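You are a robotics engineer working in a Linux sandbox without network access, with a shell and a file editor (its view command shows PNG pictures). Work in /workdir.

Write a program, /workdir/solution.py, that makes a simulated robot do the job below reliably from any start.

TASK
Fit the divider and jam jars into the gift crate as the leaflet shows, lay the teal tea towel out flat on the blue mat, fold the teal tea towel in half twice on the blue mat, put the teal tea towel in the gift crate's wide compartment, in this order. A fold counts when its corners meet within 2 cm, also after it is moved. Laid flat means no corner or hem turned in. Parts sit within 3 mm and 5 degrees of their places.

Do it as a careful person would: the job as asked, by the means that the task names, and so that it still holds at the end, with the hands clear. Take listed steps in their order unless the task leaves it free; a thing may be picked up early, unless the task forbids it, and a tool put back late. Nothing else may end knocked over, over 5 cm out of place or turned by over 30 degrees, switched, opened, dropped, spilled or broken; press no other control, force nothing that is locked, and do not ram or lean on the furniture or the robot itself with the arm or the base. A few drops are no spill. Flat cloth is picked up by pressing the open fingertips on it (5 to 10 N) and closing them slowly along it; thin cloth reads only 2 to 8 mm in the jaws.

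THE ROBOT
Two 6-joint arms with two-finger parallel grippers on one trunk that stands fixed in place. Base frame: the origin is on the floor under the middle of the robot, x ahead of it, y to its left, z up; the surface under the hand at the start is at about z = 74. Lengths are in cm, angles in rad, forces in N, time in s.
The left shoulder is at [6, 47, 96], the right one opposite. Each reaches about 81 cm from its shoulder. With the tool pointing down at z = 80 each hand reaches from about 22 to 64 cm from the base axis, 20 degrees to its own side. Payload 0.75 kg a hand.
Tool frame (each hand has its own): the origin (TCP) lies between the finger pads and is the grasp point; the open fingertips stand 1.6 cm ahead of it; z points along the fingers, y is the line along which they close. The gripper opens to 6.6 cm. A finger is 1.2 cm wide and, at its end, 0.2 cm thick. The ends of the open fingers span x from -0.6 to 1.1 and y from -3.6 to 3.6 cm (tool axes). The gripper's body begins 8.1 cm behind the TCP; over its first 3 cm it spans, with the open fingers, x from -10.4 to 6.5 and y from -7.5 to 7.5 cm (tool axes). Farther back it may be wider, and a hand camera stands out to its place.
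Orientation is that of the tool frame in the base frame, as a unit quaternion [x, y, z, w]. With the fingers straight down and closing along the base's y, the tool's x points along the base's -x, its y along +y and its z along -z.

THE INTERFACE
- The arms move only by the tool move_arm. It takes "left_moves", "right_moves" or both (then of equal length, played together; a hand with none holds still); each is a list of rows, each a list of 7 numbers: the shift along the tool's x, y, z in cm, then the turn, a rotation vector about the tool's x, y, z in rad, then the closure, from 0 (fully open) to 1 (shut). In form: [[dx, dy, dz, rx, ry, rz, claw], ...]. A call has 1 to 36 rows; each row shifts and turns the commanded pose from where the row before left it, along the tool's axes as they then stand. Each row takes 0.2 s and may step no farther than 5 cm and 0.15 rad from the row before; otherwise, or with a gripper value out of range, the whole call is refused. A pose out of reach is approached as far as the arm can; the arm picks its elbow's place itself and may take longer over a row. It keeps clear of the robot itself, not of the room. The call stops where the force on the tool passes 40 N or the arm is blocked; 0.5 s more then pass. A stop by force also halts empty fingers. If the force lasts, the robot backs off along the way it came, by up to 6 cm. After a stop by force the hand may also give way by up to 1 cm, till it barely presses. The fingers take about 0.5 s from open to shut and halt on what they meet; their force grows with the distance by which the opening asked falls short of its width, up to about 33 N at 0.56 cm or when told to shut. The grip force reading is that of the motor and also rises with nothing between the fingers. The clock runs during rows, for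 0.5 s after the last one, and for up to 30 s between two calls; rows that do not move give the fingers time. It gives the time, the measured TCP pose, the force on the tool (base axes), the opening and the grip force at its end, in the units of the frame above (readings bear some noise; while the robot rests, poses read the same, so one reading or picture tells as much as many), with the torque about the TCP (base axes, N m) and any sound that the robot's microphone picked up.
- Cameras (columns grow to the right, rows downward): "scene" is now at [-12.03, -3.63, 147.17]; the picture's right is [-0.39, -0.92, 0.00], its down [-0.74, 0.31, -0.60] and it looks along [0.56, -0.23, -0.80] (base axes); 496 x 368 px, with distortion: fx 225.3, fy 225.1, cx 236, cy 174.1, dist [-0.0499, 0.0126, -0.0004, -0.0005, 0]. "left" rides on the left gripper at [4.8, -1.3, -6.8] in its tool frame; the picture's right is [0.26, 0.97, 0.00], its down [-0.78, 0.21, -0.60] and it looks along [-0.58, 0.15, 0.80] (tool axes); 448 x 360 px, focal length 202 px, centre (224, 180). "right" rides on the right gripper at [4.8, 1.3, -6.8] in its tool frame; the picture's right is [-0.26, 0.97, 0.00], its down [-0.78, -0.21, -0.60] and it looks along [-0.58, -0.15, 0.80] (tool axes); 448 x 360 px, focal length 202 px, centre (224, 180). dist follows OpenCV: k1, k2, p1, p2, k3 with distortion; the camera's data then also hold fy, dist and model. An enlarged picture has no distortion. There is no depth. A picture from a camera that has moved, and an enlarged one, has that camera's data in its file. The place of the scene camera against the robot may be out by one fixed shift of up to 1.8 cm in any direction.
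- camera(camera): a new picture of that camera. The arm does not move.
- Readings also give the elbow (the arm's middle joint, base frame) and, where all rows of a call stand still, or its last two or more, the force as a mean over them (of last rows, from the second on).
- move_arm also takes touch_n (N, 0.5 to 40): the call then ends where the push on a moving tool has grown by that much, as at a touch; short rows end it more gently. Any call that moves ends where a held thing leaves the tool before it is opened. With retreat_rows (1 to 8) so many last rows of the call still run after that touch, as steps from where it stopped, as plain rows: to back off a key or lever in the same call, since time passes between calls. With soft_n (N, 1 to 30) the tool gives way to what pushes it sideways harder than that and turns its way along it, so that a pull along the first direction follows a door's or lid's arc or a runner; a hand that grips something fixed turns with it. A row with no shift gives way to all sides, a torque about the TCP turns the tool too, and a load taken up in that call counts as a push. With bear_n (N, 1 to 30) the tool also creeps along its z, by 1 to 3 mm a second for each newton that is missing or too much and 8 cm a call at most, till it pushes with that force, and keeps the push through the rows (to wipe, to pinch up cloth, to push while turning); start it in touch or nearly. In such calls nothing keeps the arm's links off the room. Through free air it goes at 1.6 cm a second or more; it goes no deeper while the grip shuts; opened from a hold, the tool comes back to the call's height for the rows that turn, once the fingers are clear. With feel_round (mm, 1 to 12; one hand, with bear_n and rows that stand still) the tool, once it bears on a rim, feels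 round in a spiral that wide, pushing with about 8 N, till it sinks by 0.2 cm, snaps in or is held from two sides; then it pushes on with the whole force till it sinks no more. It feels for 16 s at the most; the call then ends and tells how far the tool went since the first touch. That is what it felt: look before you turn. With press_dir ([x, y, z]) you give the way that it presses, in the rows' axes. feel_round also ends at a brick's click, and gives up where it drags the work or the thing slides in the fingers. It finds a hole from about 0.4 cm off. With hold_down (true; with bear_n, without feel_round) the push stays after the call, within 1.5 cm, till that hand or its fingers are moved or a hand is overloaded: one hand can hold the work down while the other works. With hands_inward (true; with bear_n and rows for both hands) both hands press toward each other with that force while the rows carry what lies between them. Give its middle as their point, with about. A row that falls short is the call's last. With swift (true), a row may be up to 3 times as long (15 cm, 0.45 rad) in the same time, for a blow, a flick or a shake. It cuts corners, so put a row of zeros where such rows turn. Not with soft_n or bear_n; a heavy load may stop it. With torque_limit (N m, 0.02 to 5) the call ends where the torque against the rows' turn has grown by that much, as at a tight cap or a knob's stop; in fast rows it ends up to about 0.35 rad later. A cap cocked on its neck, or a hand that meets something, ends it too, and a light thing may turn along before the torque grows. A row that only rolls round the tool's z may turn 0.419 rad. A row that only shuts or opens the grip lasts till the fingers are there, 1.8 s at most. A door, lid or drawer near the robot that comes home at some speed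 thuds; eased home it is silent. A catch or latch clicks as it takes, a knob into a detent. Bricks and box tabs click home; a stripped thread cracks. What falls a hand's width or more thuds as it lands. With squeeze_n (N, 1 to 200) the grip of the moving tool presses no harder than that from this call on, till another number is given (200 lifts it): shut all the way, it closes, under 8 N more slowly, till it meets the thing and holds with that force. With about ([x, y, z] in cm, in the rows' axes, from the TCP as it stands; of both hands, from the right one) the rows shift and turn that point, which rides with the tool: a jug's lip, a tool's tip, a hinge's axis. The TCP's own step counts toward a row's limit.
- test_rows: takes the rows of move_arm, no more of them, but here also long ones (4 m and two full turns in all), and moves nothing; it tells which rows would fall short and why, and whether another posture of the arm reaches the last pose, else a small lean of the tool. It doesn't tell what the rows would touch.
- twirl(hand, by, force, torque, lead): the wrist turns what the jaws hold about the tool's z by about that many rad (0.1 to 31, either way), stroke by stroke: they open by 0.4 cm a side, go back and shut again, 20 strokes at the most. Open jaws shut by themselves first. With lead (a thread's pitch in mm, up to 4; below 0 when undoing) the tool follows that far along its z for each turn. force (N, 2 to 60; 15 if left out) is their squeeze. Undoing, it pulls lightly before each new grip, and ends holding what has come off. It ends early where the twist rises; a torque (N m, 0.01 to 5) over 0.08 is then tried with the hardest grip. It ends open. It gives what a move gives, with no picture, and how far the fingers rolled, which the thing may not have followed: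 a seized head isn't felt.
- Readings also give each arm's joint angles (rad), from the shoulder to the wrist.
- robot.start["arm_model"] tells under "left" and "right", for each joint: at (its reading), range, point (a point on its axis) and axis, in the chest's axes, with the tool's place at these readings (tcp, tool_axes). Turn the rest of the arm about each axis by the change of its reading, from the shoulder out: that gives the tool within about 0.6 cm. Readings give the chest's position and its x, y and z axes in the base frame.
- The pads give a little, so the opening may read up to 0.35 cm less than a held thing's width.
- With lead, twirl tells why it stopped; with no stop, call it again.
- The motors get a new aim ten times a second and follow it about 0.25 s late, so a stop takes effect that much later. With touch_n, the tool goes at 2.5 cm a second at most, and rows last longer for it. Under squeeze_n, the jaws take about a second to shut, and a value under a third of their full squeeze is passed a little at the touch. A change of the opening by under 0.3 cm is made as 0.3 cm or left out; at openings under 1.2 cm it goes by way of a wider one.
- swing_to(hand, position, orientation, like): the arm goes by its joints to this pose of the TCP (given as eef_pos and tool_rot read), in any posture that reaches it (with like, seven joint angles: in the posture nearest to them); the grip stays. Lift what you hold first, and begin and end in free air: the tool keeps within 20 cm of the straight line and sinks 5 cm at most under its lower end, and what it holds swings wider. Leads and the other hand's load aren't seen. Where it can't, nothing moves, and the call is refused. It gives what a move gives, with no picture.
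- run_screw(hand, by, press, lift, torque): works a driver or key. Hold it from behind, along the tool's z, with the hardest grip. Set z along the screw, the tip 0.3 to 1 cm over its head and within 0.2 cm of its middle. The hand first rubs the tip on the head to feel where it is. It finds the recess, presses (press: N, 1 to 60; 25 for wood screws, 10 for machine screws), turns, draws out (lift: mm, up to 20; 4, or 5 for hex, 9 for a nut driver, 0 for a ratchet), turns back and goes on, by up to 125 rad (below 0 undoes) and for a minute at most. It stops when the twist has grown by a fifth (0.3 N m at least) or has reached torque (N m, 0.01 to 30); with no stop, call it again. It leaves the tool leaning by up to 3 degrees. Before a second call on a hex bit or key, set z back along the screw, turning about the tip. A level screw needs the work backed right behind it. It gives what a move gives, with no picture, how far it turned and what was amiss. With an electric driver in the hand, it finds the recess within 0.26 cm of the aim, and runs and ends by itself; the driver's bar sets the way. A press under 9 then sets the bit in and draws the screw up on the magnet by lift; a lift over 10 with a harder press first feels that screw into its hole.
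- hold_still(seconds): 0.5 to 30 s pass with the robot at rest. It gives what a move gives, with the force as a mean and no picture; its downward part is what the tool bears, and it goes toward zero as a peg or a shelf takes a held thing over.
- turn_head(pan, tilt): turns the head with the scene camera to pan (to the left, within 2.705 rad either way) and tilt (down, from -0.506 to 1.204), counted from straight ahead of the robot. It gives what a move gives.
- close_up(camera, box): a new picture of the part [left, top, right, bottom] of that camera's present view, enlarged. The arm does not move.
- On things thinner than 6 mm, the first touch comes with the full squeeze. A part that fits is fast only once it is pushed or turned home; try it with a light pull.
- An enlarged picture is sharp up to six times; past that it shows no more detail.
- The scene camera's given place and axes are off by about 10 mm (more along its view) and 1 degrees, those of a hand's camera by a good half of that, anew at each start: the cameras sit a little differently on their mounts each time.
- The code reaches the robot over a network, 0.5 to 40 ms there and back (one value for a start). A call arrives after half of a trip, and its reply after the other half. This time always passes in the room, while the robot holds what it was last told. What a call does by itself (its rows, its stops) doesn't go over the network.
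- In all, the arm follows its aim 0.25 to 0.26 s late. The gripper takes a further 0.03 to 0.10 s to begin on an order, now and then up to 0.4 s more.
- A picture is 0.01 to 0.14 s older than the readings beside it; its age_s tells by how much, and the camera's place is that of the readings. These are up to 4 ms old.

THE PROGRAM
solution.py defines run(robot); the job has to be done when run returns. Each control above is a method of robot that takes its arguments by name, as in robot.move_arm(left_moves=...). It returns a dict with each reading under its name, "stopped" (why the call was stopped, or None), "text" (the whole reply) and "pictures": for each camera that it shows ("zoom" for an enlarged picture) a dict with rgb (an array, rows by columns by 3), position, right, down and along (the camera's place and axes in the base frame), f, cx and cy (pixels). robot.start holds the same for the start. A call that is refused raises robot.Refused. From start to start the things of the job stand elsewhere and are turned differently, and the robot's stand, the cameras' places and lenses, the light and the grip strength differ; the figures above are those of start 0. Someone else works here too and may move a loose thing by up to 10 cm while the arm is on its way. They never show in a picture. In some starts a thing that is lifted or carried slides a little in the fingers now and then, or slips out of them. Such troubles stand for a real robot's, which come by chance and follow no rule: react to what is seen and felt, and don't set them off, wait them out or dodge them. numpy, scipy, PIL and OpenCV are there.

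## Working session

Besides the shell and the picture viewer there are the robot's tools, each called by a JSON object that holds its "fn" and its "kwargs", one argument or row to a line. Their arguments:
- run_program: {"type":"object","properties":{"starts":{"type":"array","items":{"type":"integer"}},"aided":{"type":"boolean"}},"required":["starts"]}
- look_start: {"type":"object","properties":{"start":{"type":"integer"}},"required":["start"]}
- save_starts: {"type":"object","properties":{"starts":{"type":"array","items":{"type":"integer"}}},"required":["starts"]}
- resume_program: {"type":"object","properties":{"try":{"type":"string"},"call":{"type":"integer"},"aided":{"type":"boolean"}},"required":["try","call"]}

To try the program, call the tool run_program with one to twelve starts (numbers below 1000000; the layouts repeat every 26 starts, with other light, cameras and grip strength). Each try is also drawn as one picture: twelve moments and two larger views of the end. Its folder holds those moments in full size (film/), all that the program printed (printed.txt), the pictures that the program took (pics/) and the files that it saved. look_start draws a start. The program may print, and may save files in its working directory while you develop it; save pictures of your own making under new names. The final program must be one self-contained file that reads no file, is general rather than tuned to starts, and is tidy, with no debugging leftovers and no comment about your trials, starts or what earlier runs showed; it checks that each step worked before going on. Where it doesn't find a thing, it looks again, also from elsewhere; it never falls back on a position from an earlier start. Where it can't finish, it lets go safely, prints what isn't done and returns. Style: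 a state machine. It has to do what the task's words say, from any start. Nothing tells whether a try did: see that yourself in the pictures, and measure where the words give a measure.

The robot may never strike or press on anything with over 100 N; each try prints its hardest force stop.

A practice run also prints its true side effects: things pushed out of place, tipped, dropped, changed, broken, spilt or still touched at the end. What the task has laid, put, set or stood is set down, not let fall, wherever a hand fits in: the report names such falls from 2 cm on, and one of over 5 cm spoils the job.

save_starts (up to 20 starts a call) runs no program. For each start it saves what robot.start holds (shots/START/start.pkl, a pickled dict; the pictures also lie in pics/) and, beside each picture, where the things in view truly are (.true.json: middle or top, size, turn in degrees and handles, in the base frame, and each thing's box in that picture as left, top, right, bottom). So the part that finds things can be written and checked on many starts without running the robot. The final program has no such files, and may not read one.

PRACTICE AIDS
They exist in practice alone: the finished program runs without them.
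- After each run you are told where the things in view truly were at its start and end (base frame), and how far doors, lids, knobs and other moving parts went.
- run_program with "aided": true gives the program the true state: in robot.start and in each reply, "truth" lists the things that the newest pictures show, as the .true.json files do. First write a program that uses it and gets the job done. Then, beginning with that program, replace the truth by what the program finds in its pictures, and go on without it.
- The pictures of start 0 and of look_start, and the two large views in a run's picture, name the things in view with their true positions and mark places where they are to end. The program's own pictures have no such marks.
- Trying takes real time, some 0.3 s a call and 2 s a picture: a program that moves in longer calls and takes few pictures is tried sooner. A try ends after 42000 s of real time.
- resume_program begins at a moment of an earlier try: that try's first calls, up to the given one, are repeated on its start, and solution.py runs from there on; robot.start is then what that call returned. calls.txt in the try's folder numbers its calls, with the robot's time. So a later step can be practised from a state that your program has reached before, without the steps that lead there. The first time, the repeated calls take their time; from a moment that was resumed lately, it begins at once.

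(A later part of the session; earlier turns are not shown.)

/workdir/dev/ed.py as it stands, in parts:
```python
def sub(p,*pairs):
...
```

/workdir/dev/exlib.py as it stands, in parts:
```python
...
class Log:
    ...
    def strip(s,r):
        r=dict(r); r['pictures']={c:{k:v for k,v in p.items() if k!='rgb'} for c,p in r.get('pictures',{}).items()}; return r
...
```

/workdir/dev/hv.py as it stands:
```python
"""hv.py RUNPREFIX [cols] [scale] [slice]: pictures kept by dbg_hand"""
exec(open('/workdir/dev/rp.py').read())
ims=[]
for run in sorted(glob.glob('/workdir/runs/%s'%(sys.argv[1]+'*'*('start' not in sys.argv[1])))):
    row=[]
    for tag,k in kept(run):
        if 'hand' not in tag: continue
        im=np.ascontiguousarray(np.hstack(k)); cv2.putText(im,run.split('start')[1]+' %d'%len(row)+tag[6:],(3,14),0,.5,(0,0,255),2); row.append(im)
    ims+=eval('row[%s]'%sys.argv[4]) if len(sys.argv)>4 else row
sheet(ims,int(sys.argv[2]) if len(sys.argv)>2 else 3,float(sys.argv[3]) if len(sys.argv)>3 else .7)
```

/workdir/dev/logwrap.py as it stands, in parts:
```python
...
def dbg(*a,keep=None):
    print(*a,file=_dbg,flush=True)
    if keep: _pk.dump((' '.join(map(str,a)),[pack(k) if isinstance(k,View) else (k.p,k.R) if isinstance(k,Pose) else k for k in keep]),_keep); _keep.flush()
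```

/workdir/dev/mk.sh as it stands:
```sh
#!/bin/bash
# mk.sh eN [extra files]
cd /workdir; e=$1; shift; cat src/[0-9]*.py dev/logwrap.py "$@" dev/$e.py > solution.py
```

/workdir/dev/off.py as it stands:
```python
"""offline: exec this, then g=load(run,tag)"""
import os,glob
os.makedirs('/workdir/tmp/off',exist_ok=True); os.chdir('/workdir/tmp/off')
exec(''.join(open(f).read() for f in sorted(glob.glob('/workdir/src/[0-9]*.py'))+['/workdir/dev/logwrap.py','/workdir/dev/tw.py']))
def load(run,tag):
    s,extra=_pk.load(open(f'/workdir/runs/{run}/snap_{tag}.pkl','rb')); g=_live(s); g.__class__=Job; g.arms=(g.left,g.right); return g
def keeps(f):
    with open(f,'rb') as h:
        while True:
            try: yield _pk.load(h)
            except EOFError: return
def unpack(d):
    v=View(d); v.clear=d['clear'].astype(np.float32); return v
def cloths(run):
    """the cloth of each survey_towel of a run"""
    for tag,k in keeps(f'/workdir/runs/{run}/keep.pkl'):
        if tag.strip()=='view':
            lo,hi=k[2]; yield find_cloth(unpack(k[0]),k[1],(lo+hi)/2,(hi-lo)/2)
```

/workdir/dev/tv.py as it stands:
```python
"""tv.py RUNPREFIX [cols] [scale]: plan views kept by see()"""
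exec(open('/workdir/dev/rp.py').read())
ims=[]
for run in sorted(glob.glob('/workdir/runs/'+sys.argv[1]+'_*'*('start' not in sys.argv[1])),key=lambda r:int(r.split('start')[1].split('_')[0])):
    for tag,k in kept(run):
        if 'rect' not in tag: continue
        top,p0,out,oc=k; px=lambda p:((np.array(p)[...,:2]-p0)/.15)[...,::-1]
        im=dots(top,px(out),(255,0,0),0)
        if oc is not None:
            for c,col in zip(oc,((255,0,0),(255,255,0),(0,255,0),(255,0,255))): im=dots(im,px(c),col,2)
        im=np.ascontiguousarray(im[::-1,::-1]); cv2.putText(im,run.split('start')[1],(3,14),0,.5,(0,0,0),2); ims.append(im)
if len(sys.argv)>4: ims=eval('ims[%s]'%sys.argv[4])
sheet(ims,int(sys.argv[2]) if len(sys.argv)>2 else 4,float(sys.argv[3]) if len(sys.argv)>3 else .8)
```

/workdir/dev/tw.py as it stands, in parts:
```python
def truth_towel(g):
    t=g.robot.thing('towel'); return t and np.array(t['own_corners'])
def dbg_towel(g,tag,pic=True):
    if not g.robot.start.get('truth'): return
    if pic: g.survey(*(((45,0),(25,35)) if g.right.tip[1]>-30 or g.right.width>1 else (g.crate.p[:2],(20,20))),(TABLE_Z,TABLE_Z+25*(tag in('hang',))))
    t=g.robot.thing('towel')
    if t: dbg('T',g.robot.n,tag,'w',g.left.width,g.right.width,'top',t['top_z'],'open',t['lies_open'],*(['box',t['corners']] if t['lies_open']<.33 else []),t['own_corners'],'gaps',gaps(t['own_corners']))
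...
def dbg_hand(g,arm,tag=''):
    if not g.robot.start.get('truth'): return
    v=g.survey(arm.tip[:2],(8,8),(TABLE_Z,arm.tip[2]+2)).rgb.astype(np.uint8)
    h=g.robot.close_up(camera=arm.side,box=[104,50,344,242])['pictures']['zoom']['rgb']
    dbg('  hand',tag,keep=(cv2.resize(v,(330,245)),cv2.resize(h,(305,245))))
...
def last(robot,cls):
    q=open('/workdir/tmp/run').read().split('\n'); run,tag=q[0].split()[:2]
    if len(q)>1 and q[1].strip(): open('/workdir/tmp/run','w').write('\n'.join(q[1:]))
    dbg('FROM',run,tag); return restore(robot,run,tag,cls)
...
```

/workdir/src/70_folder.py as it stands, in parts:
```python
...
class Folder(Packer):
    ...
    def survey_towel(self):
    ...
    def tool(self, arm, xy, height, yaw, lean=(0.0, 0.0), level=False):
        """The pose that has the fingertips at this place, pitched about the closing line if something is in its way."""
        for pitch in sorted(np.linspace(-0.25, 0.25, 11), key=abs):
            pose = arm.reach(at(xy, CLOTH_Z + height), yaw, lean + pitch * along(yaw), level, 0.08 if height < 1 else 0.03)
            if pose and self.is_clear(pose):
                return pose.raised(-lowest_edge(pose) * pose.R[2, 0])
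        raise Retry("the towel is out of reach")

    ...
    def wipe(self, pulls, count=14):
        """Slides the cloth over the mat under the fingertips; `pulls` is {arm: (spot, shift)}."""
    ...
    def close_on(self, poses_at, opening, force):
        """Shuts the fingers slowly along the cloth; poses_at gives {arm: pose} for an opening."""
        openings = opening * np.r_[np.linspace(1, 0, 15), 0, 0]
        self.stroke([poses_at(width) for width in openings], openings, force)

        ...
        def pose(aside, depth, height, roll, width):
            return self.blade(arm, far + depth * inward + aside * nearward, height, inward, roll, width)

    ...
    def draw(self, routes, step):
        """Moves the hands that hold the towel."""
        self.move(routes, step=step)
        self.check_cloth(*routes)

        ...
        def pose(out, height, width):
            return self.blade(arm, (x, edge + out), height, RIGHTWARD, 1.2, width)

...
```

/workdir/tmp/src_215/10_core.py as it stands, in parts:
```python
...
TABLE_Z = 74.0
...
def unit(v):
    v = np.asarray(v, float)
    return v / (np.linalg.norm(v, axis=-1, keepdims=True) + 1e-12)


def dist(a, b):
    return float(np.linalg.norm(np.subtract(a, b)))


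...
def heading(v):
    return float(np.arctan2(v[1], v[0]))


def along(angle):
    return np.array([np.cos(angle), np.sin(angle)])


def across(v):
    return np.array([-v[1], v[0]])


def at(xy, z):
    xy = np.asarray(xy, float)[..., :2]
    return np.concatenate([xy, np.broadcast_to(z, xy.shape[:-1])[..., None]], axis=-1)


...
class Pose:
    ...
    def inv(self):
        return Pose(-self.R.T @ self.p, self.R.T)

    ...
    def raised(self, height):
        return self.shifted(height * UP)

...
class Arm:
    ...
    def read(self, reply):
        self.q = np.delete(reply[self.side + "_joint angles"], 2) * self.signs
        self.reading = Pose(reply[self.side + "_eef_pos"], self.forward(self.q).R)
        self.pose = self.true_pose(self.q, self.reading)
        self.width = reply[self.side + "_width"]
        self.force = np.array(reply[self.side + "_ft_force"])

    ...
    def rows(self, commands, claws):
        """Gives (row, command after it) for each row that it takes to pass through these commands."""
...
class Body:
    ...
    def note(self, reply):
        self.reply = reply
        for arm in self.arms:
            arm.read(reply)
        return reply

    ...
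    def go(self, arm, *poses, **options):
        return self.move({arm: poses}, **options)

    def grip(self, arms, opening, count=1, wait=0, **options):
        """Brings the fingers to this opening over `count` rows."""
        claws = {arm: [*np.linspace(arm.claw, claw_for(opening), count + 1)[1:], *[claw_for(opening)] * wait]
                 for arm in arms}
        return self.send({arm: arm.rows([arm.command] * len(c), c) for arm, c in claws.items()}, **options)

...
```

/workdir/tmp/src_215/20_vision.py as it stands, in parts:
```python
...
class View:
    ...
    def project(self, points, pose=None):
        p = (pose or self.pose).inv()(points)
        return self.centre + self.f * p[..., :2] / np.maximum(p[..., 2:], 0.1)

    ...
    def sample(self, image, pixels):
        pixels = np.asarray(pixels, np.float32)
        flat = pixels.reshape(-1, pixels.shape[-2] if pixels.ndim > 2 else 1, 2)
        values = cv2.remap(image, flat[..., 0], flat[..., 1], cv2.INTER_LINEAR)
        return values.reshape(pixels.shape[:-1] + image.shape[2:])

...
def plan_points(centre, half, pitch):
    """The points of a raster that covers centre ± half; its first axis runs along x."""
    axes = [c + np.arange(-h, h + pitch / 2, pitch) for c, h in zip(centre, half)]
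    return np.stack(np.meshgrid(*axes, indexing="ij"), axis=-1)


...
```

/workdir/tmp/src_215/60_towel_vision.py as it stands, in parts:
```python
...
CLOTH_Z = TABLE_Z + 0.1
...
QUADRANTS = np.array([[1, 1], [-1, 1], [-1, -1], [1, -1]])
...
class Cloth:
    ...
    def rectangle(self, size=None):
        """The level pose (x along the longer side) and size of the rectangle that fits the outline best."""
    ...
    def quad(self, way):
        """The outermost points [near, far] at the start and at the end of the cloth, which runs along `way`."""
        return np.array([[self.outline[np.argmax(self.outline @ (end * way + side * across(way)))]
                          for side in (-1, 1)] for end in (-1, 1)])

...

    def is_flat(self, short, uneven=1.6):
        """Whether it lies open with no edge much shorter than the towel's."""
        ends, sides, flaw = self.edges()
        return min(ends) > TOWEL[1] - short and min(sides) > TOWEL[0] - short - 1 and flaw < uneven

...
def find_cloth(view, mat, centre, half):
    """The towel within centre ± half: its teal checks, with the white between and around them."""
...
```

```bash
cd /workdir && grep -v "SNAP\|hand\|view" runs/216_start38/dbg.txt | cut -c1-220; python3 dev/tv.py 216_start38 5 0.8; cp tmp/m.png tmp/m2.png; python3 dev/hv.py 216_start38 3 0.7 -5:
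```

```text
FROM 215_start38 255
STATE check_towel 0
T 3 see w 5.98 5.98 top 76.2 open 0.97 [[61.8, 16.8, 74.1], [30.1, 16.0, 74.1], [29.1, -27.8, 74.1], [62.3, -27.3, 74.1]] gaps []
  rect [44.59 -5.06] 1.58 [45.15 32.7 ] flaw 1.53
  edges [32.8 31.4] [44.2 45.1] 1.5
STATE smooth 3
  strayed 0.0
pinch left 1.53 [ 0.23 -1.28  0.12] lean 0.36
pinch right 1.46 [0.26 0.67 0.09] lean 0.22
STATE check_towel 13
T 16 see w 1.53 1.46 top 74.6 open 0.99 [[62.3, 17.4, 74.1], [30.6, 15.4, 74.1], [29.8, -28.0, 74.1], [62.9, -27.9, 74.1]] gaps []
  rect [45.57 -5.41] 1.58 [45.23 33.39] flaw 1.34
  edges [32.7 31.6] [45.3 44.7] 1.3
STATE smooth 16
  strayed 0.0
pinch left 1.53 [ 0.57 -0.38  0.23] lean 0.00
pinch right 1.46 [0.41 0.45 0.13] lean 0.00
STATE check_towel 26
T 29 see w 1.53 1.46 top 74.6 open 1.0 [[60.4, 18.1, 74.1], [28.5, 15.1, 74.1], [29.0, -29.2, 74.1], [62.6, -27.2, 74.1]] gaps []
  rect [44.49 -5.34] 1.62 [45.4  33.41] flaw 1.22
  edges [33.4 31.7] [45.1 45.7] 1.2
STATE first_fold 29
  strayed 0.0
pinch left 0.27 [ 0.38 -0.18  0.23] lean 0.00
pinch right 0.24 [ 0.35 -0.02  0.15] lean 0.00
T 42 hang w 0.27 0.24 top 93.1 open 0.09 box [[24.1, 18.8, 77.6], [23.9, 18.7, 79.3], [23.5, -28.1, 76.5], [24.2, -27.8, 79.7]] [[24.1, 18.8, 77.6], [24.9, 16.9, 75.3], [23.5, -28.1, 76.5], [24.3, -26.9, 76.3]] gaps [3.1
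T 44 down w 0.27 0.24 top 76.2 open 0.52 [[31.5, 19.0, 74.1], [29.6, 16.4, 74.1], [29.6, -27.8, 74.2], [29.7, -26.4, 74.1]] gaps [3.2, 1.4]
STATE check_towel 46
T 49 see w 2.48 2.52 top 75.7 open 0.53 [[31.6, 19.0, 74.1], [29.7, 16.5, 74.1], [29.6, -27.8, 74.2], [29.7, -26.4, 74.1]] gaps [3.1, 1.4]
  rect [37.34 -4.36] 1.61 [45.88 17.66] flaw 1.55
  edges [17.1 17.2] [45.4 45.7] 1.6
STATE second_fold 49
  strayed 0.0
pinch left 1.5 [ 0.34 -0.68  0.21] lean 0.00
T 59 over w 3.98 2.52 top 75.7 open 0.53 [[31.6, 42.3, 71.9], [29.1, 40.9, 72.8], [30.2, -3.5, 74.2], [30.2, -2.2, 74.1]] gaps [3.0, 1.3]
  rect [37.68 19.48] 1.62 [44.69 17.52] flaw 2.49
  edge 39.89 [44.89 -6.91] [29.21 41.65 47.65 39.69 30.27 -3.16 47.1  -2.52]
pinch 0.34 [33.87 40.63 74.41]
T 63 held w 0.34 2.52 top 75.7 open 0.52 [[31.9, 42.4, 74.8], [29.8, 41.7, 73.4], [29.9, -2.9, 74.2], [30.0, -1.5, 74.1]] gaps [2.6, 1.4]
  near 27.96 [29.61 -3.36]
T 66 dragged w 0.27 2.52 top 78.5 open 0.49 [[31.7, 39.6, 78.4], [29.7, 40.6, 77.3], [29.7, -1.9, 74.2], [29.8, -0.5, 74.1]] gaps [2.5, 1.4]
  inset 5.9 lip 2.1 [ 0.05 -1.  ]
T 68 rolled w 0.27 2.52 top 81.2 open 0.26 box [[45.7, 20.9, 76.0], [28.4, 19.7, 75.0], [29.8, -1.9, 74.1], [46.6, -1.0, 74.1]] [[33.1, 2.1, 80.8], [30.6, 1.5, 79.2], [29.8, -1.9, 74.1], [29.8, -0.4, 74.1]] gaps [3.0, 1.
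  rect [37.37  4.75] 0.01 [15.99 12.46] flaw 4.21
  crept [-0.08  1.6 ] [29.53 -1.77]
T 70 down w 0.27 2.52 top 78.2 open 0.26 box [[45.6, 20.7, 76.4], [28.4, 19.2, 75.5], [29.8, -1.9, 74.2], [46.6, -1.1, 74.1]] [[33.2, 1.4, 77.7], [31.0, 0.1, 76.6], [29.8, -1.9, 74.2], [29.8, -0.3, 74.1]] gaps [2.8, 1.6,
STATE check_towel 74
T 77 see w 2.45 2.52 top 77.1 open 0.27 box [[45.7, 20.8, 75.9], [28.4, 19.6, 75.2], [29.8, -2.2, 74.1], [46.3, -1.6, 76.0]] [[33.1, 3.4, 75.5], [31.2, -2.2, 75.4], [29.8, -2.2, 74.1], [29.8, -0.4, 74.1]] gaps [5.9, 1.8,
  rect [38.68  9.  ] 1.64 [22.82 19.13] flaw 0.94
  edges [18.  17.8] [22.5 21.6] 0.9
```

View /workdir/tmp/m2.png

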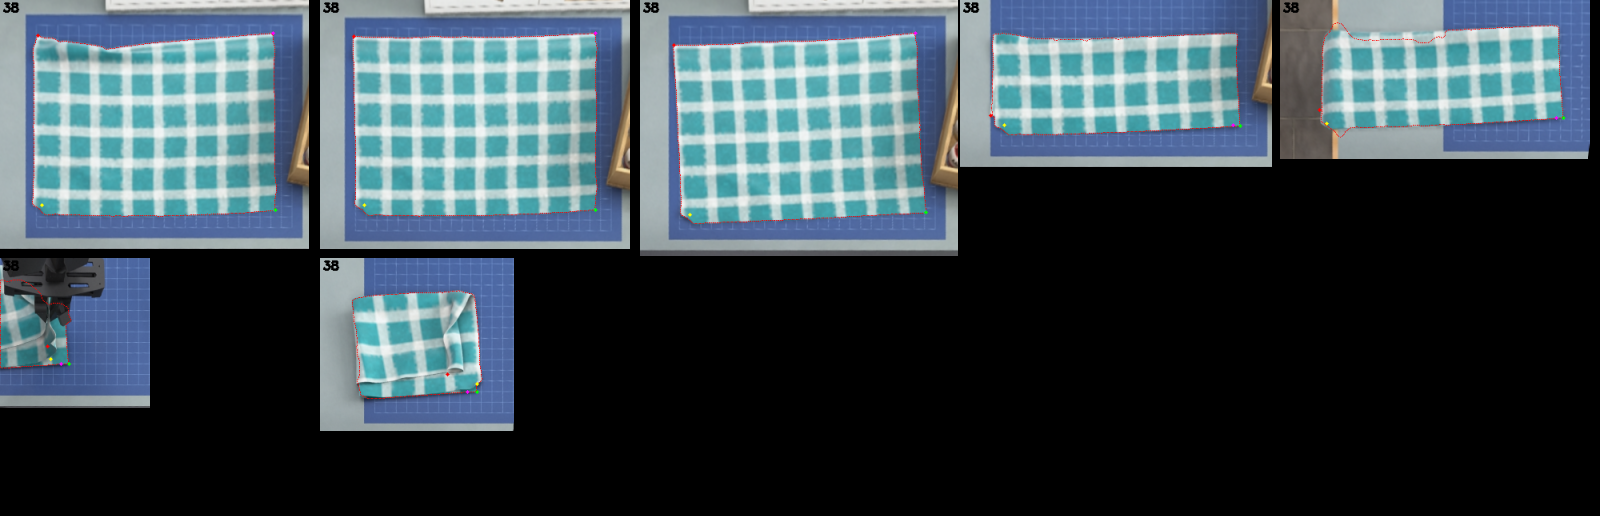

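View /workdir/tmp/m.png

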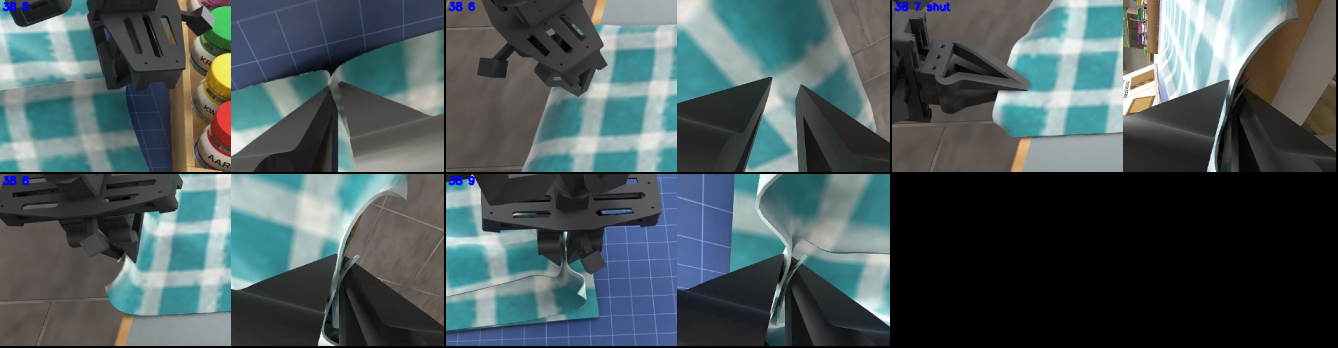

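```bash
cd /workdir && grep "T .* see" runs/215_start38/dbg.txt | cut -c1-200 | head -8; cat > tmp/a.py <<'E'
exec(open('/workdir/dev/off.py').read())
out=[]
for d in sorted(glob.glob('/workdir/runs/*')):
    run=d.split('/')[-1]
    if int(run.split('_')[0])<150 or not os.path.exists(d+'/keep.pkl'): continue
    n=0
    for tag,k in keeps(d+'/keep.pkl'):
        if tag.strip()=='view':
            n+=1
            if k[3] is None: continue
            oc=k[3]
            if min(dist(oc[0],oc[2]),dist(oc[1],oc[3]))<48: continue
            lo,hi=k[2]; C=find_cloth(unpack(k[0]),k[1],(lo+hi)/2,(hi-lo)/2)
            if C and C.is_flat(4,4.5): out.append((run,n,k))
_pk.dump(out,open('/workdir/tmp/flats.pkl','wb')); print(len(out))
E
time python3 tmp/a.py
```

```text
T 212 see w 6.6 5.3 top 79.3 open 0.37 [[52.8, 5.2, 74.1], [67.4, 14.2, 74.1], [29.7, 28.8, 74.1], [34.4, 16.7, 74.1]] gaps [13.0]
T 223 see w 1.53 5.3 top 78.6 open 0.55 [[54.6, 4.0, 74.1], [67.1, 14.6, 74.1], [27.3, 29.9, 74.1], [35.9, -0.7, 74.1]] gaps []
T 255 see w 5.98 5.98 top 76.2 open 0.97 [[61.8, 16.8, 74.1], [30.1, 16.0, 74.1], [29.1, -27.8, 74.1], [62.3, -27.3, 74.1]] gaps []
T 258 see w 5.98 5.98 top 76.2 open 0.97 [[61.8, 16.8, 74.1], [30.1, 16.0, 74.1], [29.1, -27.8, 74.1], [62.3, -27.3, 74.1]] gaps []
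T 261 see w 5.98 5.98 top 76.2 open 0.97 [[61.8, 16.8, 74.1], [30.1, 16.0, 74.1], [29.1, -27.8, 74.1], [62.3, -27.3, 74.1]] gaps []
T 293 see w 6.05 5.95 top 74.6 open 0.99 [[61.9, 18.6, 74.1], [30.2, 16.8, 74.1], [28.7, -26.7, 74.1], [62.0, -26.9, 74.1]] gaps []
T 306 see w 1.33 1.5 top 74.6 open 1.0 [[59.3, 19.5, 74.1], [26.0, 17.4, 74.1], [27.9, -27.8, 74.1], [61.6, -26.0, 74.1]] gaps []
T 326 see w 2.48 2.52 top 75.5 open 0.52 [[29.7, 18.6, 74.1], [29.6, 18.2, 74.1], [29.7, -27.1, 74.3], [29.8, -27.0, 74.1]] gaps [0.4, 0.2]
114
real	0m9.356s
user	0m6.502s
sys	0m1.466s
```

```bash
cd /workdir && cat > tmp/a.py <<'E'
exec(open('/workdir/dev/off.py').read())
F=_pk.load(open('/workdir/tmp/flats.pkl','rb')); rows=[]
for run,n,k in F:
    lo,hi=k[2]; v=unpack(k[0]); C=find_cloth(v,k[1],(lo+hi)/2,(hi-lo)/2); oc=k[3]
    P,size=C.rectangle(); N=len(C.outline)
    for q in C.quad(along(P.yaw)).reshape(-1,2):
        i=np.linalg.norm(C.outline-q,axis=1).argmin(); L=[]
        for s in (-1,1):
            pts=C.outline[(i+s*np.arange(16,44))%N]; m=pts.mean(0); nrm=np.linalg.eigh(np.cov(pts.T))[1][:,0]; L.append((nrm,nrm@m))
        X=np.linalg.solve([l[0] for l in L],[l[1] for l in L])
        j=np.linalg.norm(oc[:,:2]-q,axis=1).argmin()
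        pts=plan_points(q,(5,5),.06)[::-1,::-1]; im=v.sample(v.rgb,v.project(at(pts,CLOTH_Z))).astype(np.uint8).copy()
        px=lambda p:tuple(int(a) for a in ((q+5-p)/.06)[::-1])
        for o in C.outline[::2]: cv2.circle(im,px(o),0,(255,0,0),-1)
        rows.append((np.linalg.norm(C.outline-X,axis=1).min(),dist(oc[j,:2],X),oc[j,2],run.replace('_start','/'),n,q.round(),im))
b=np.array([r[0] for r in rows]); print(np.histogram(b,np.arange(0,1.6,.1))[0])
rows.sort(key=lambda r:-r[0]); ims=[]
seen=set()
for r in rows:
    key=(round(r[0],1),r[3].split('/')[1],tuple(r[5]))
    if key in seen: continue
    seen.add(key); im=r[6]; cv2.putText(im,'%s#%d'%r[3:5],(2,12),0,.45,(0,0,0),1); cv2.putText(im,'%.2f d%.1f z%.1f'%(r[0],r[1],r[2]-74),(2,160),0,.45,(255,255,0),1); ims.append(im)
    if len(ims)==32: break
cv2.imwrite('/workdir/tmp/m.png',np.vstack([np.hstack(ims[i:i+8]) for i in range(0,32,8)])[...,::-1])
E
python3 tmp/a.py
```

```text
[ 19  45  70 106  86  55  12   5   9   7   3   6   2   2   9]
```

View /workdir/tmp/m.png

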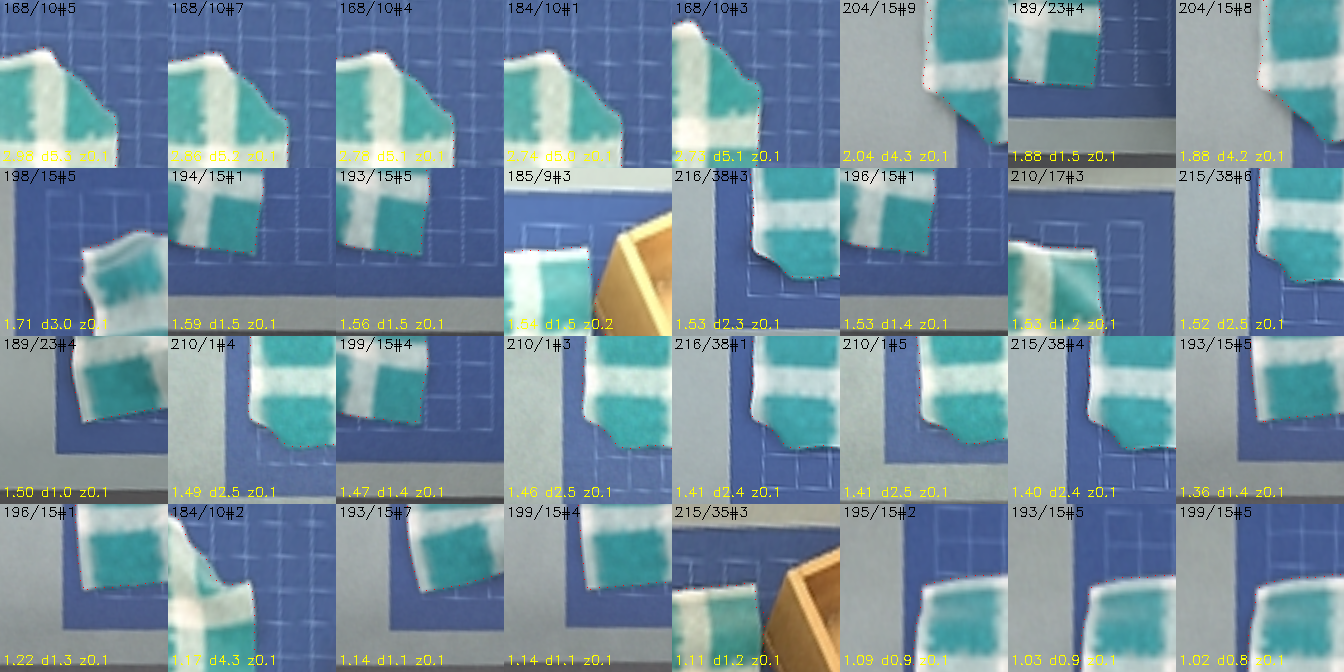

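```bash
cd /workdir && for r in 210_start1 204_start15 184_start10; do echo $r; grep "T .* see\|STATE [sf]" runs/$r/dbg.txt | sed 's/w [0-9. ]*top//' | cut -c1-150 | head -22|tail -12; done; cat > tmp/a.py <<'E'
exec(open('/workdir/dev/off.py').read())
F=_pk.load(open('/workdir/tmp/flats.pkl','rb')); rows=[]
for run,n,k in F:
    lo,hi=k[2]; v=unpack(k[0]); C=find_cloth(v,k[1],(lo+hi)/2,(hi-lo)/2); oc=k[3]
    P,size=C.rectangle(); N=len(C.outline); loc=P.inv()(at(C.outline,TABLE_Z))[:,:2]
    for Q in QUADRANTS:
        d=loc@unit(Q); w=[np.ptp(loc[d>d.max()-t]@across(unit(Q))) for t in (.6,1.0)]; q=C.outline[d.argmax()]
        rows.append((*np.round(w,1),run.replace('_start','/'),n,round(np.linalg.norm(oc[:,:2]-q,axis=1).min(),1)))
for i in (0,1): print(np.histogram([r[i] for r in rows],np.arange(1,6,.2))[0])
rows.sort(key=lambda r:-r[1]); print(' | '.join('%.1f %.1f %s#%d d%.1f'%r for r in rows[:40]))
E
python3 tmp/a.py
```

```text
210_start1
STATE spread 198
T 230 see  74.7 open 0.99 [[62.2, 17.4, 74.1], [30.3, 16.0, 74.1], [29.0, -27.6, 74.1], [62.2, -27.7, 74.1]] gaps []
STATE smooth 230
T 243 see  74.6 open 1.0 [[60.6, 18.1, 74.1], [28.6, 15.9, 74.1], [28.5, -28.4, 74.1], [62.1, -27.1, 74.1]] gaps []
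STATE smooth 243
T 256 see  74.6 open 0.99 [[58.5, 18.7, 74.1], [26.8, 15.1, 74.1], [28.3, -29.1, 74.1], [61.8, -26.3, 74.1]] gaps []
STATE first_fold 256
T 276 see  75.2 open 0.51 [[29.9, 18.7, 74.1], [30.1, 18.3, 74.3], [29.5, -27.3, 74.3], [29.5, -27.0, 74.1]] gaps [0.5, 0.4]
STATE second_fold 276
T 306 see  75.7 open 0.27 box [[46.2, 20.7, 74.1], [29.6, 20.5, 74.9], [29.6, -1.9, 74.3], [47.1, -1.2, 74.3]] [[31.1, -1.5, 75.5], [31.6, -1.4, 75.3]
STATE slide_back 306
T 316 see  75.6 open 0.26 box [[46.6, 17.3, 74.2], [30.0, 17.2, 75.1], [29.9, -5.5, 74.3], [47.5, -4.8, 74.3]] [[31.3, -5.1, 75.5], [31.9, -5.0, 75.3]
204_start15
STATE spread 38
T 70 see  78.1 open 0.43 [[55.7, 2.9, 74.1], [35.5, 17.1, 74.2], [51.5, -12.2, 74.1], [26.7, -25.3, 74.1]] gaps []
STATE spread 70
T 102 see  77.9 open 0.47 [[53.8, 5.4, 74.1], [39.3, 16.1, 74.1], [54.7, -15.1, 74.1], [26.2, -25.5, 74.1]] gaps []
STATE spread 102
T 120 see  78.1 open 0.43 [[53.6, 4.6, 74.1], [39.4, 16.2, 74.1], [49.5, -16.2, 74.1], [26.8, -25.1, 74.1]] gaps []
STATE spread 120
T 160 see  75.4 open 0.98 [[61.8, 19.8, 74.2], [32.2, 17.6, 74.1], [24.9, -23.0, 74.1], [57.6, -24.7, 75.4]] gaps []
STATE smooth 160
T 163 see  75.4 open 0.98 [[61.8, 19.8, 74.2], [32.2, 17.6, 74.1], [24.9, -23.0, 74.1], [57.6, -24.7, 75.4]] gaps []
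STATE smooth 163
T 166 see  75.4 open 0.98 [[61.8, 19.8, 74.2], [32.2, 17.6, 74.1], [24.9, -23.0, 74.1], [57.6, -24.7, 75.4]] gaps []
184_start10
T 3 see  74.8 open 1.0 [[60.1, 20.0, 74.1], [26.5, 19.4, 74.1], [26.3, -25.5, 74.1], [56.5, -22.5, 74.1]] gaps []
T 13 see  75.5 open 0.99 [[60.1, 20.0, 74.1], [26.5, 19.4, 74.1], [26.6, -25.8, 74.1], [55.8, -21.3, 74.1]] gaps []
T 23 see  76.2 open 0.98 [[60.1, 20.0, 74.1], [26.5, 19.4, 74.1], [26.6, -25.8, 74.1], [54.2, -19.6, 74.1]] gaps []
T 33 see  76.5 open 0.95 [[60.1, 20.0, 74.1], [26.5, 19.4, 74.1], [26.6, -25.8, 74.1], [51.9, -17.3, 74.1]] gaps []
[  9  80 176 139  28   1   2   1   0   0   0   0   2   7   4   0   0   0   0   0   0   0   0   0]
[  0   0   0   1  10  67 218  80  34  14   6   6   0   0   0   0   0   7   2   1   0   0   0   0]
7.5 8.5 184/10#2 d4.2 | 6.5 7.3 168/10#4 d2.3 | 6.8 7.3 168/10#5 d2.3 | 6.6 7.3 168/10#6 d2.3 | 6.7 7.3 168/10#7 d2.4 | 6.5 7.3 184/10#1 d2.3 | 6.2 7.1 168/10#3 d3.2 | 3.5 6.2 204/15#8 d3.3 | 3.7 6.1 204/15#9 d3.3 | 3.5 6.0 204/15#7 d3.2 | 3.7 4.8 210/1#3 d1.6 | 3.7 4.6 210/1#4 d1.6 | 3.7 4.6 216/38#1 d1.5 | 3.9 4.5 215/38#3 d1.6 | 3.9 4.5 215/38#4 d1.5 | 3.7 4.5 215/38#5 d1.7 | 3.9 4.5 215/38#6 d1.6 | 3.9 4.5 216/38#2 d1.6 | 3.7 4.4 210/1#5 d1.7 | 3.7 4.4 216/38#3 d1.5 | 2.0 3.2 193/15#4 d0.3 | 1.9 3.2 193/15#5 d0.2 | 1.7 3.2 197/15#1 d0.3 | 2.2 3.2 199/15#1 d0.2 | 2.2 3.2 199/15#5 d0.3 | 2.4 3.2 201/15#2 d0.0 | 1.9 3.1 195/15#1 d0.2 | 1.9 3.1 195/15#2 d0.2 | 1.9 3.1 196/15#1 d0.1 | 1.7 3.1 198/15#5 d0.3 | 1.9 3.1 199/15#3 d0.3 | 1.4 3.0 185/9#3 d0.3 | 1.7 2.9 194/15#1 d0.2 | 1.9 2.9 199/15#2 d0.2 | 1.7 2.9 199/15#4 d0.1 | 1.3 2.9 215/35#3 d0.4 | 1.8 2.9 215/38#4 d0.4 | 1.9 2.8 168/10#6 d0.5 | 1.6 2.8 185/14#4 d0.3 | 1.7 2.8 193/15#6 d0.3
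```

```bash
cd /workdir && for d in runs/210_* runs/215_*; do echo -n "${d:5} "; grep "T .* hang\|T .* laid" $d/dbg.txt | grep -B1 laid | python3 -c "
import sys,re
for l in sys.stdin:
    m=re.findall(r'\[\[.*?\]\]',l)
    if m: c=eval(m[-1]); print(l.split()[2][0],c[1],c[2],end=' ')
print()"; done
```

```text
210_start1 h [26.0, 16.6, 77.1] [23.3, -27.4, 77.1] l [28.1, 16.2, 74.1] [26.8, -27.3, 74.1] 
210_start10 h [24.1, 18.9, 76.7] [23.4, -25.8, 76.5] l [26.1, 18.1, 74.1] [27.4, -26.6, 74.1] 
210_start14 h [24.6, 17.4, 76.9] [23.1, -26.8, 76.6] l [25.5, 17.6, 74.1] [26.9, -27.5, 74.1] 
210_start15 h [22.3, 17.8, 77.6] [23.3, -27.0, 76.5] l [26.6, 17.8, 74.1] [26.9, -27.3, 74.1] 
210_start16 h [22.9, 18.5, 76.3] [20.6, -25.4, 78.6] l [24.6, 19.1, 74.1] [26.3, -25.7, 74.1] 
210_start17 h [22.6, 18.1, 77.6] [21.0, -26.4, 76.9] l [26.8, 17.8, 74.1] [27.3, -27.2, 74.1] 
210_start18 h [21.4, 17.2, 77.3] [23.1, -27.6, 76.9] l [26.4, 17.8, 74.1] [26.5, -27.4, 74.1] 
210_start2 
210_start20 h [22.1, 17.6, 76.6] [22.1, -27.1, 76.5] l [24.3, 17.9, 74.1] [24.7, -27.1, 74.1] 
210_start21 h [22.6, 24.8, 77.5] [24.3, -19.9, 75.1] l [26.4, 23.4, 74.1] [27.1, -21.4, 74.1] 
210_start22 h [24.8, 17.6, 76.7] [23.7, -27.1, 76.6] l [26.6, 18.0, 74.1] [27.0, -27.1, 74.1] 
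210_start7 h [23.7, 22.3, 76.4] [23.5, -22.7, 76.8] l [26.3, 22.8, 74.1] [26.6, -22.3, 74.1] 
215_start26 h [24.9, 17.1, 77.1] [23.9, -26.9, 76.6] l [26.3, 16.9, 74.1] [27.8, -28.0, 74.1] 
215_start27 h [24.7, 17.2, 76.7] [23.4, -27.8, 77.0] l [26.6, 17.9, 74.1] [26.7, -27.2, 74.1] 
215_start29 h [22.1, 17.7, 77.5] [23.3, -27.0, 76.5] l [26.1, 17.2, 74.1] [26.8, -27.8, 74.1] 
215_start31 h [25.7, 16.7, 76.8] [23.1, -27.3, 76.7] l [26.0, 17.1, 74.1] [27.1, -27.7, 74.1] 
215_start32 
215_start34 h [25.0, 16.5, 77.2] [22.4, -27.0, 76.5] l [27.8, 16.3, 74.1] [26.8, -27.7, 74.1] 
215_start35 h [23.3, 18.1, 76.7] [24.1, -26.6, 76.9] l [26.5, 18.5, 74.1] [26.8, -26.5, 74.1] 
215_start36 h [25.2, 17.6, 76.8] [22.8, -26.0, 76.7] l [26.1, 18.1, 74.1] [26.9, -26.6, 74.1] 
215_start37 h [22.5, 17.4, 77.1] [24.1, -27.5, 77.1] l [26.6, 17.9, 74.1] [27.2, -27.1, 74.1] 
215_start38 h [24.0, 17.2, 76.9] [23.3, -27.0, 76.5] l [28.2, 16.2, 74.1] [27.0, -27.2, 74.1] h [23.4, 17.7, 78.2] [22.4, -26.7, 76.4] l [27.9, 16.8, 74.1] [26.6, -26.8, 74.1] 
215_start41 
215_start48 h [23.3, 17.8, 76.8] [23.1, -27.0, 76.8] l [26.5, 18.0, 74.1] [27.0, -27.0, 74.1] 
```

```bash
cd /workdir && python3 - <<'E'
exec(open('/workdir/dev/ed.py').read())
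sub('src/60_towel_vision.py',
('''    def is_flat(self''','''    def dog_ears(self):
        """The corners that are turned in, and so cut off: the middle of each crease and the way inward from it."""
        ears, axes = [], self.rectangle()[0].R[:2, :2]
        for inward in unit(QUADRANTS @ axes.T):
            depth = self.outline @ inward
            tip = self.outline[depth < depth.min() + 0.6]
            if np.ptp(tip @ across(inward)) > 3:
                ears.append((tip.mean(axis=0), inward))
        return ears

    def is_flat(self'''))
E
cat > dev/u5.py <<'E'
def rel(g,tag):
    C=g.survey_towel(); dbg('REL',tag,truth_towel(g)[:,:2].ravel(),[e[0] for e in C.dog_ears()])
def run(robot):
    A=open('/workdir/tmp/run').readline().split()[2:]
    g,_=last(robot,Job); g.note(robot.start); rel(g,'before')
    p,inw=g.cloth.dog_ears()[0]; arm=g.left if inw[1]<0 else g.right
    for a in A:
        kind,*v=eval(a)
        if kind=='w': g.wipe({arm:(p+v[0]*inw,v[1]*inw)})
        if kind=='p':
            d,stops=v; s=p+d*inw; yaw=heading(across(inw)*np.sign(across(inw)@(s-arm.shoulder[:2])))
            g.close_on(lambda _:{arm:g.tool(arm,s,0,yaw,level=True)},4,5)
            for i,(x,z) in enumerate(stops):
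                g.draw({arm:[g.tool(arm,s+x*inw,z,yaw)]},1.0); dbg_towel(g,'s%d'%i); dbg_hand(g,arm)
            g.grip([arm],4,count=5); g.go(arm,arm.pose.raised(5))
        rel(g,a)
E
bash dev/mk.sh u5 dev/tw.py; printf "216_start38 29 'w',5,3\n216_start38 29 'p',6,((0,6),(-3,6),(0,1))\n216_start38 29 'w',0.3,3\n" > tmp/run
```

```text
(no output)
```

{"fn": "resume_program", "kwargs": {
  "try": "216_start38",
  "call": 284,
  "aided": true
}}

```text
start 38: the program ran to its end; ended at 403 s after 13 calls; force stops 0; side effects: none; picture: runs/217_start38/film.png
truly, at the start (base frame, cm): crate divider middle [45.8, -45.3, 77.0], turned -103.0 degrees; strawberry jam jar middle [47.7, -57.8, 78.0], turned -103.0 degrees; quince jam jar middle [53.3, -52.4, 78.0], turned -103.0 degrees; gooseberry jam jar middle [38.9, -55.8, 78.0], turned -103.0 degrees; rhubarb jam jar middle [36.1, -48.5, 78.0], turned -103.0 degrees; blackberry jam jar middle [44.7, -50.4, 78.0], turned -103.0 degrees; teal tea towel middle [48.3, 22.9, 75.5], its own corners [[52.8, 5.2, 74.1], [67.4, 14.2, 74.1], [29.7, 28.8, 74.1], [34.4, 16.7, 74.1]], 37% lying open; blue mat top [45.0, -7.0, 74.0], turned -90.0 degrees; gift crate's wide compartment top [44.5, -51.2, 74.6], turned -103.0 degrees; gift crate middle [45.3, -47.7, 76.1], turned -103.0 degrees
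truly, at the end (base frame, cm): crate divider middle [46.8, -40.0, 77.0], turned -102.0 degrees; strawberry jam jar middle [37.3, -34.3, 78.0], turned -102.0 degrees; quince jam jar middle [42.4, -35.3, 78.0], turned -102.0 degrees; gooseberry jam jar middle [47.8, -36.5, 78.0], turned -102.0 degrees; rhubarb jam jar middle [52.8, -37.6, 78.0], turned -102.0 degrees; blackberry jam jar middle [57.9, -38.9, 78.0], turned -103.0 degrees; teal tea towel middle [44.6, -5.5, 74.1], its own corners [[60.4, 18.1, 74.1], [27.9, 15.0, 74.1], [29.0, -29.2, 74.1], [62.6, -27.2, 74.1]], 98% lying open; blue mat top [45.0, -7.0, 74.0], turned -90.0 degrees; gift crate's wide compartment top [44.5, -50.9, 74.6], turned -102.0 degrees; gift crate middle [45.3, -47.4, 76.1], turned -102.0 degrees
```

{"fn": "resume_program", "kwargs": {
  "try": "216_start38",
  "call": 284,
  "aided": true
}}

```text
start 38: the program ran to its end; ended at 416 s after 27 calls; force stops 0; side effects: none; picture: runs/218_start38/film.png
truly, at the start (base frame, cm): crate divider middle [45.8, -45.3, 77.0], turned -103.0 degrees; strawberry jam jar middle [47.7, -57.8, 78.0], turned -103.0 degrees; quince jam jar middle [53.3, -52.4, 78.0], turned -103.0 degrees; gooseberry jam jar middle [38.9, -55.8, 78.0], turned -103.0 degrees; rhubarb jam jar middle [36.1, -48.5, 78.0], turned -103.0 degrees; blackberry jam jar middle [44.7, -50.4, 78.0], turned -103.0 degrees; teal tea towel middle [48.3, 22.9, 75.5], its own corners [[52.8, 5.2, 74.1], [67.4, 14.2, 74.1], [29.7, 28.8, 74.1], [34.4, 16.7, 74.1]], 37% lying open; blue mat top [45.0, -7.0, 74.0], turned -90.0 degrees; gift crate's wide compartment top [44.5, -51.2, 74.6], turned -103.0 degrees; gift crate middle [45.3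, -47.7, 76.1], turned -103.0 degrees
truly, at the end (base frame, cm): crate divider middle [46.8, -40.0, 77.0], turned -102.0 degrees; strawberry jam jar middle [37.3, -34.3, 78.0], turned -102.0 degrees; quince jam jar middle [42.4, -35.3, 78.0], turned -102.0 degrees; gooseberry jam jar middle [47.8, -36.5, 78.0], turned -102.0 degrees; rhubarb jam jar middle [52.8, -37.6, 78.0], turned -102.0 degrees; blackberry jam jar middle [57.9, -38.9, 78.0], turned -103.0 degrees; teal tea towel middle [41.3, -1.4, 74.2], its own corners [[55.0, 23.1, 74.1], [30.1, 15.0, 74.1], [27.0, -25.4, 74.1], [60.3, -21.9, 74.1]], 94% lying open; blue mat top [45.0, -7.0, 74.0], turned -90.0 degrees; gift crate's wide compartment top [44.5, -50.9, 74.6], turned -102.0 degrees; gift crate middle [45.3, -47.4, 76.1], turned -102.0 degrees
```

```bash
cd /workdir && grep -h "REL\|T .* s[0-9]" runs/21[78]_*/dbg.txt | cut -c1-180; python3 dev/tv.py 217_start38 5 0.8; cp tmp/m.png tmp/m2.png;python3 dev/tv.py 218_start38 5 0.8; cp tmp/m.png tmp/m3.png; python3 dev/hv.py 218_start38 2 0.9; cat > dev/cat.py <<'E'
import sys,cv2,numpy as np
I=[cv2.imread('/workdir/tmp/'+f+'.png') for f in sys.argv[1:]]
I=[i[:np.flatnonzero(i.any((1,2)))[-1]+1,:np.flatnonzero(i.any((0,2)))[-1]+1] for i in I]; W=max(i.shape[1] for i in I)
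cv2.imwrite('/workdir/tmp/m.png',np.vstack([np.pad(i,((0,0),(0,W-i.shape[1]),(0,0))) for i in I]))
E
python3 dev/cat.py m2 m3 m
```

```text
REL before [ 60.4  18.1  28.5  15.1  29.  -29.2  62.6 -27.2] [array([28.04, 15.76])]
REL 'w',5,3 [ 60.4  18.1  27.9  15.   29.  -29.2  62.6 -27.2] []
REL before [ 60.4  18.1  28.5  15.1  29.  -29.2  62.6 -27.2] [array([28.06, 15.79])]
T 12 s0 w 0.2 1.46 top 81.3 open 0.93 [[57.4, 20.7, 74.1], [32.9, 12.5, 74.9], [27.9, -27.1, 74.1], [61.3, -24.5, 74.1]] gaps []
T 16 s1 w 0.2 1.46 top 81.4 open 0.92 [[55.1, 23.0, 74.1], [31.2, 13.9, 75.1], [27.0, -25.5, 74.1], [60.3, -22.0, 74.1]] gaps []
T 20 s2 w 0.2 1.46 top 76.7 open 0.91 [[55.0, 23.1, 74.1], [31.0, 14.1, 74.1], [27.0, -25.4, 74.1], [60.3, -21.9, 74.1]] gaps []
REL 'p',6,((0,6),(-3,6),(0,1)) [ 55.   23.1  30.1  15.   27.  -25.4  60.3 -21.9] [array([27.14, 13.46])]
```

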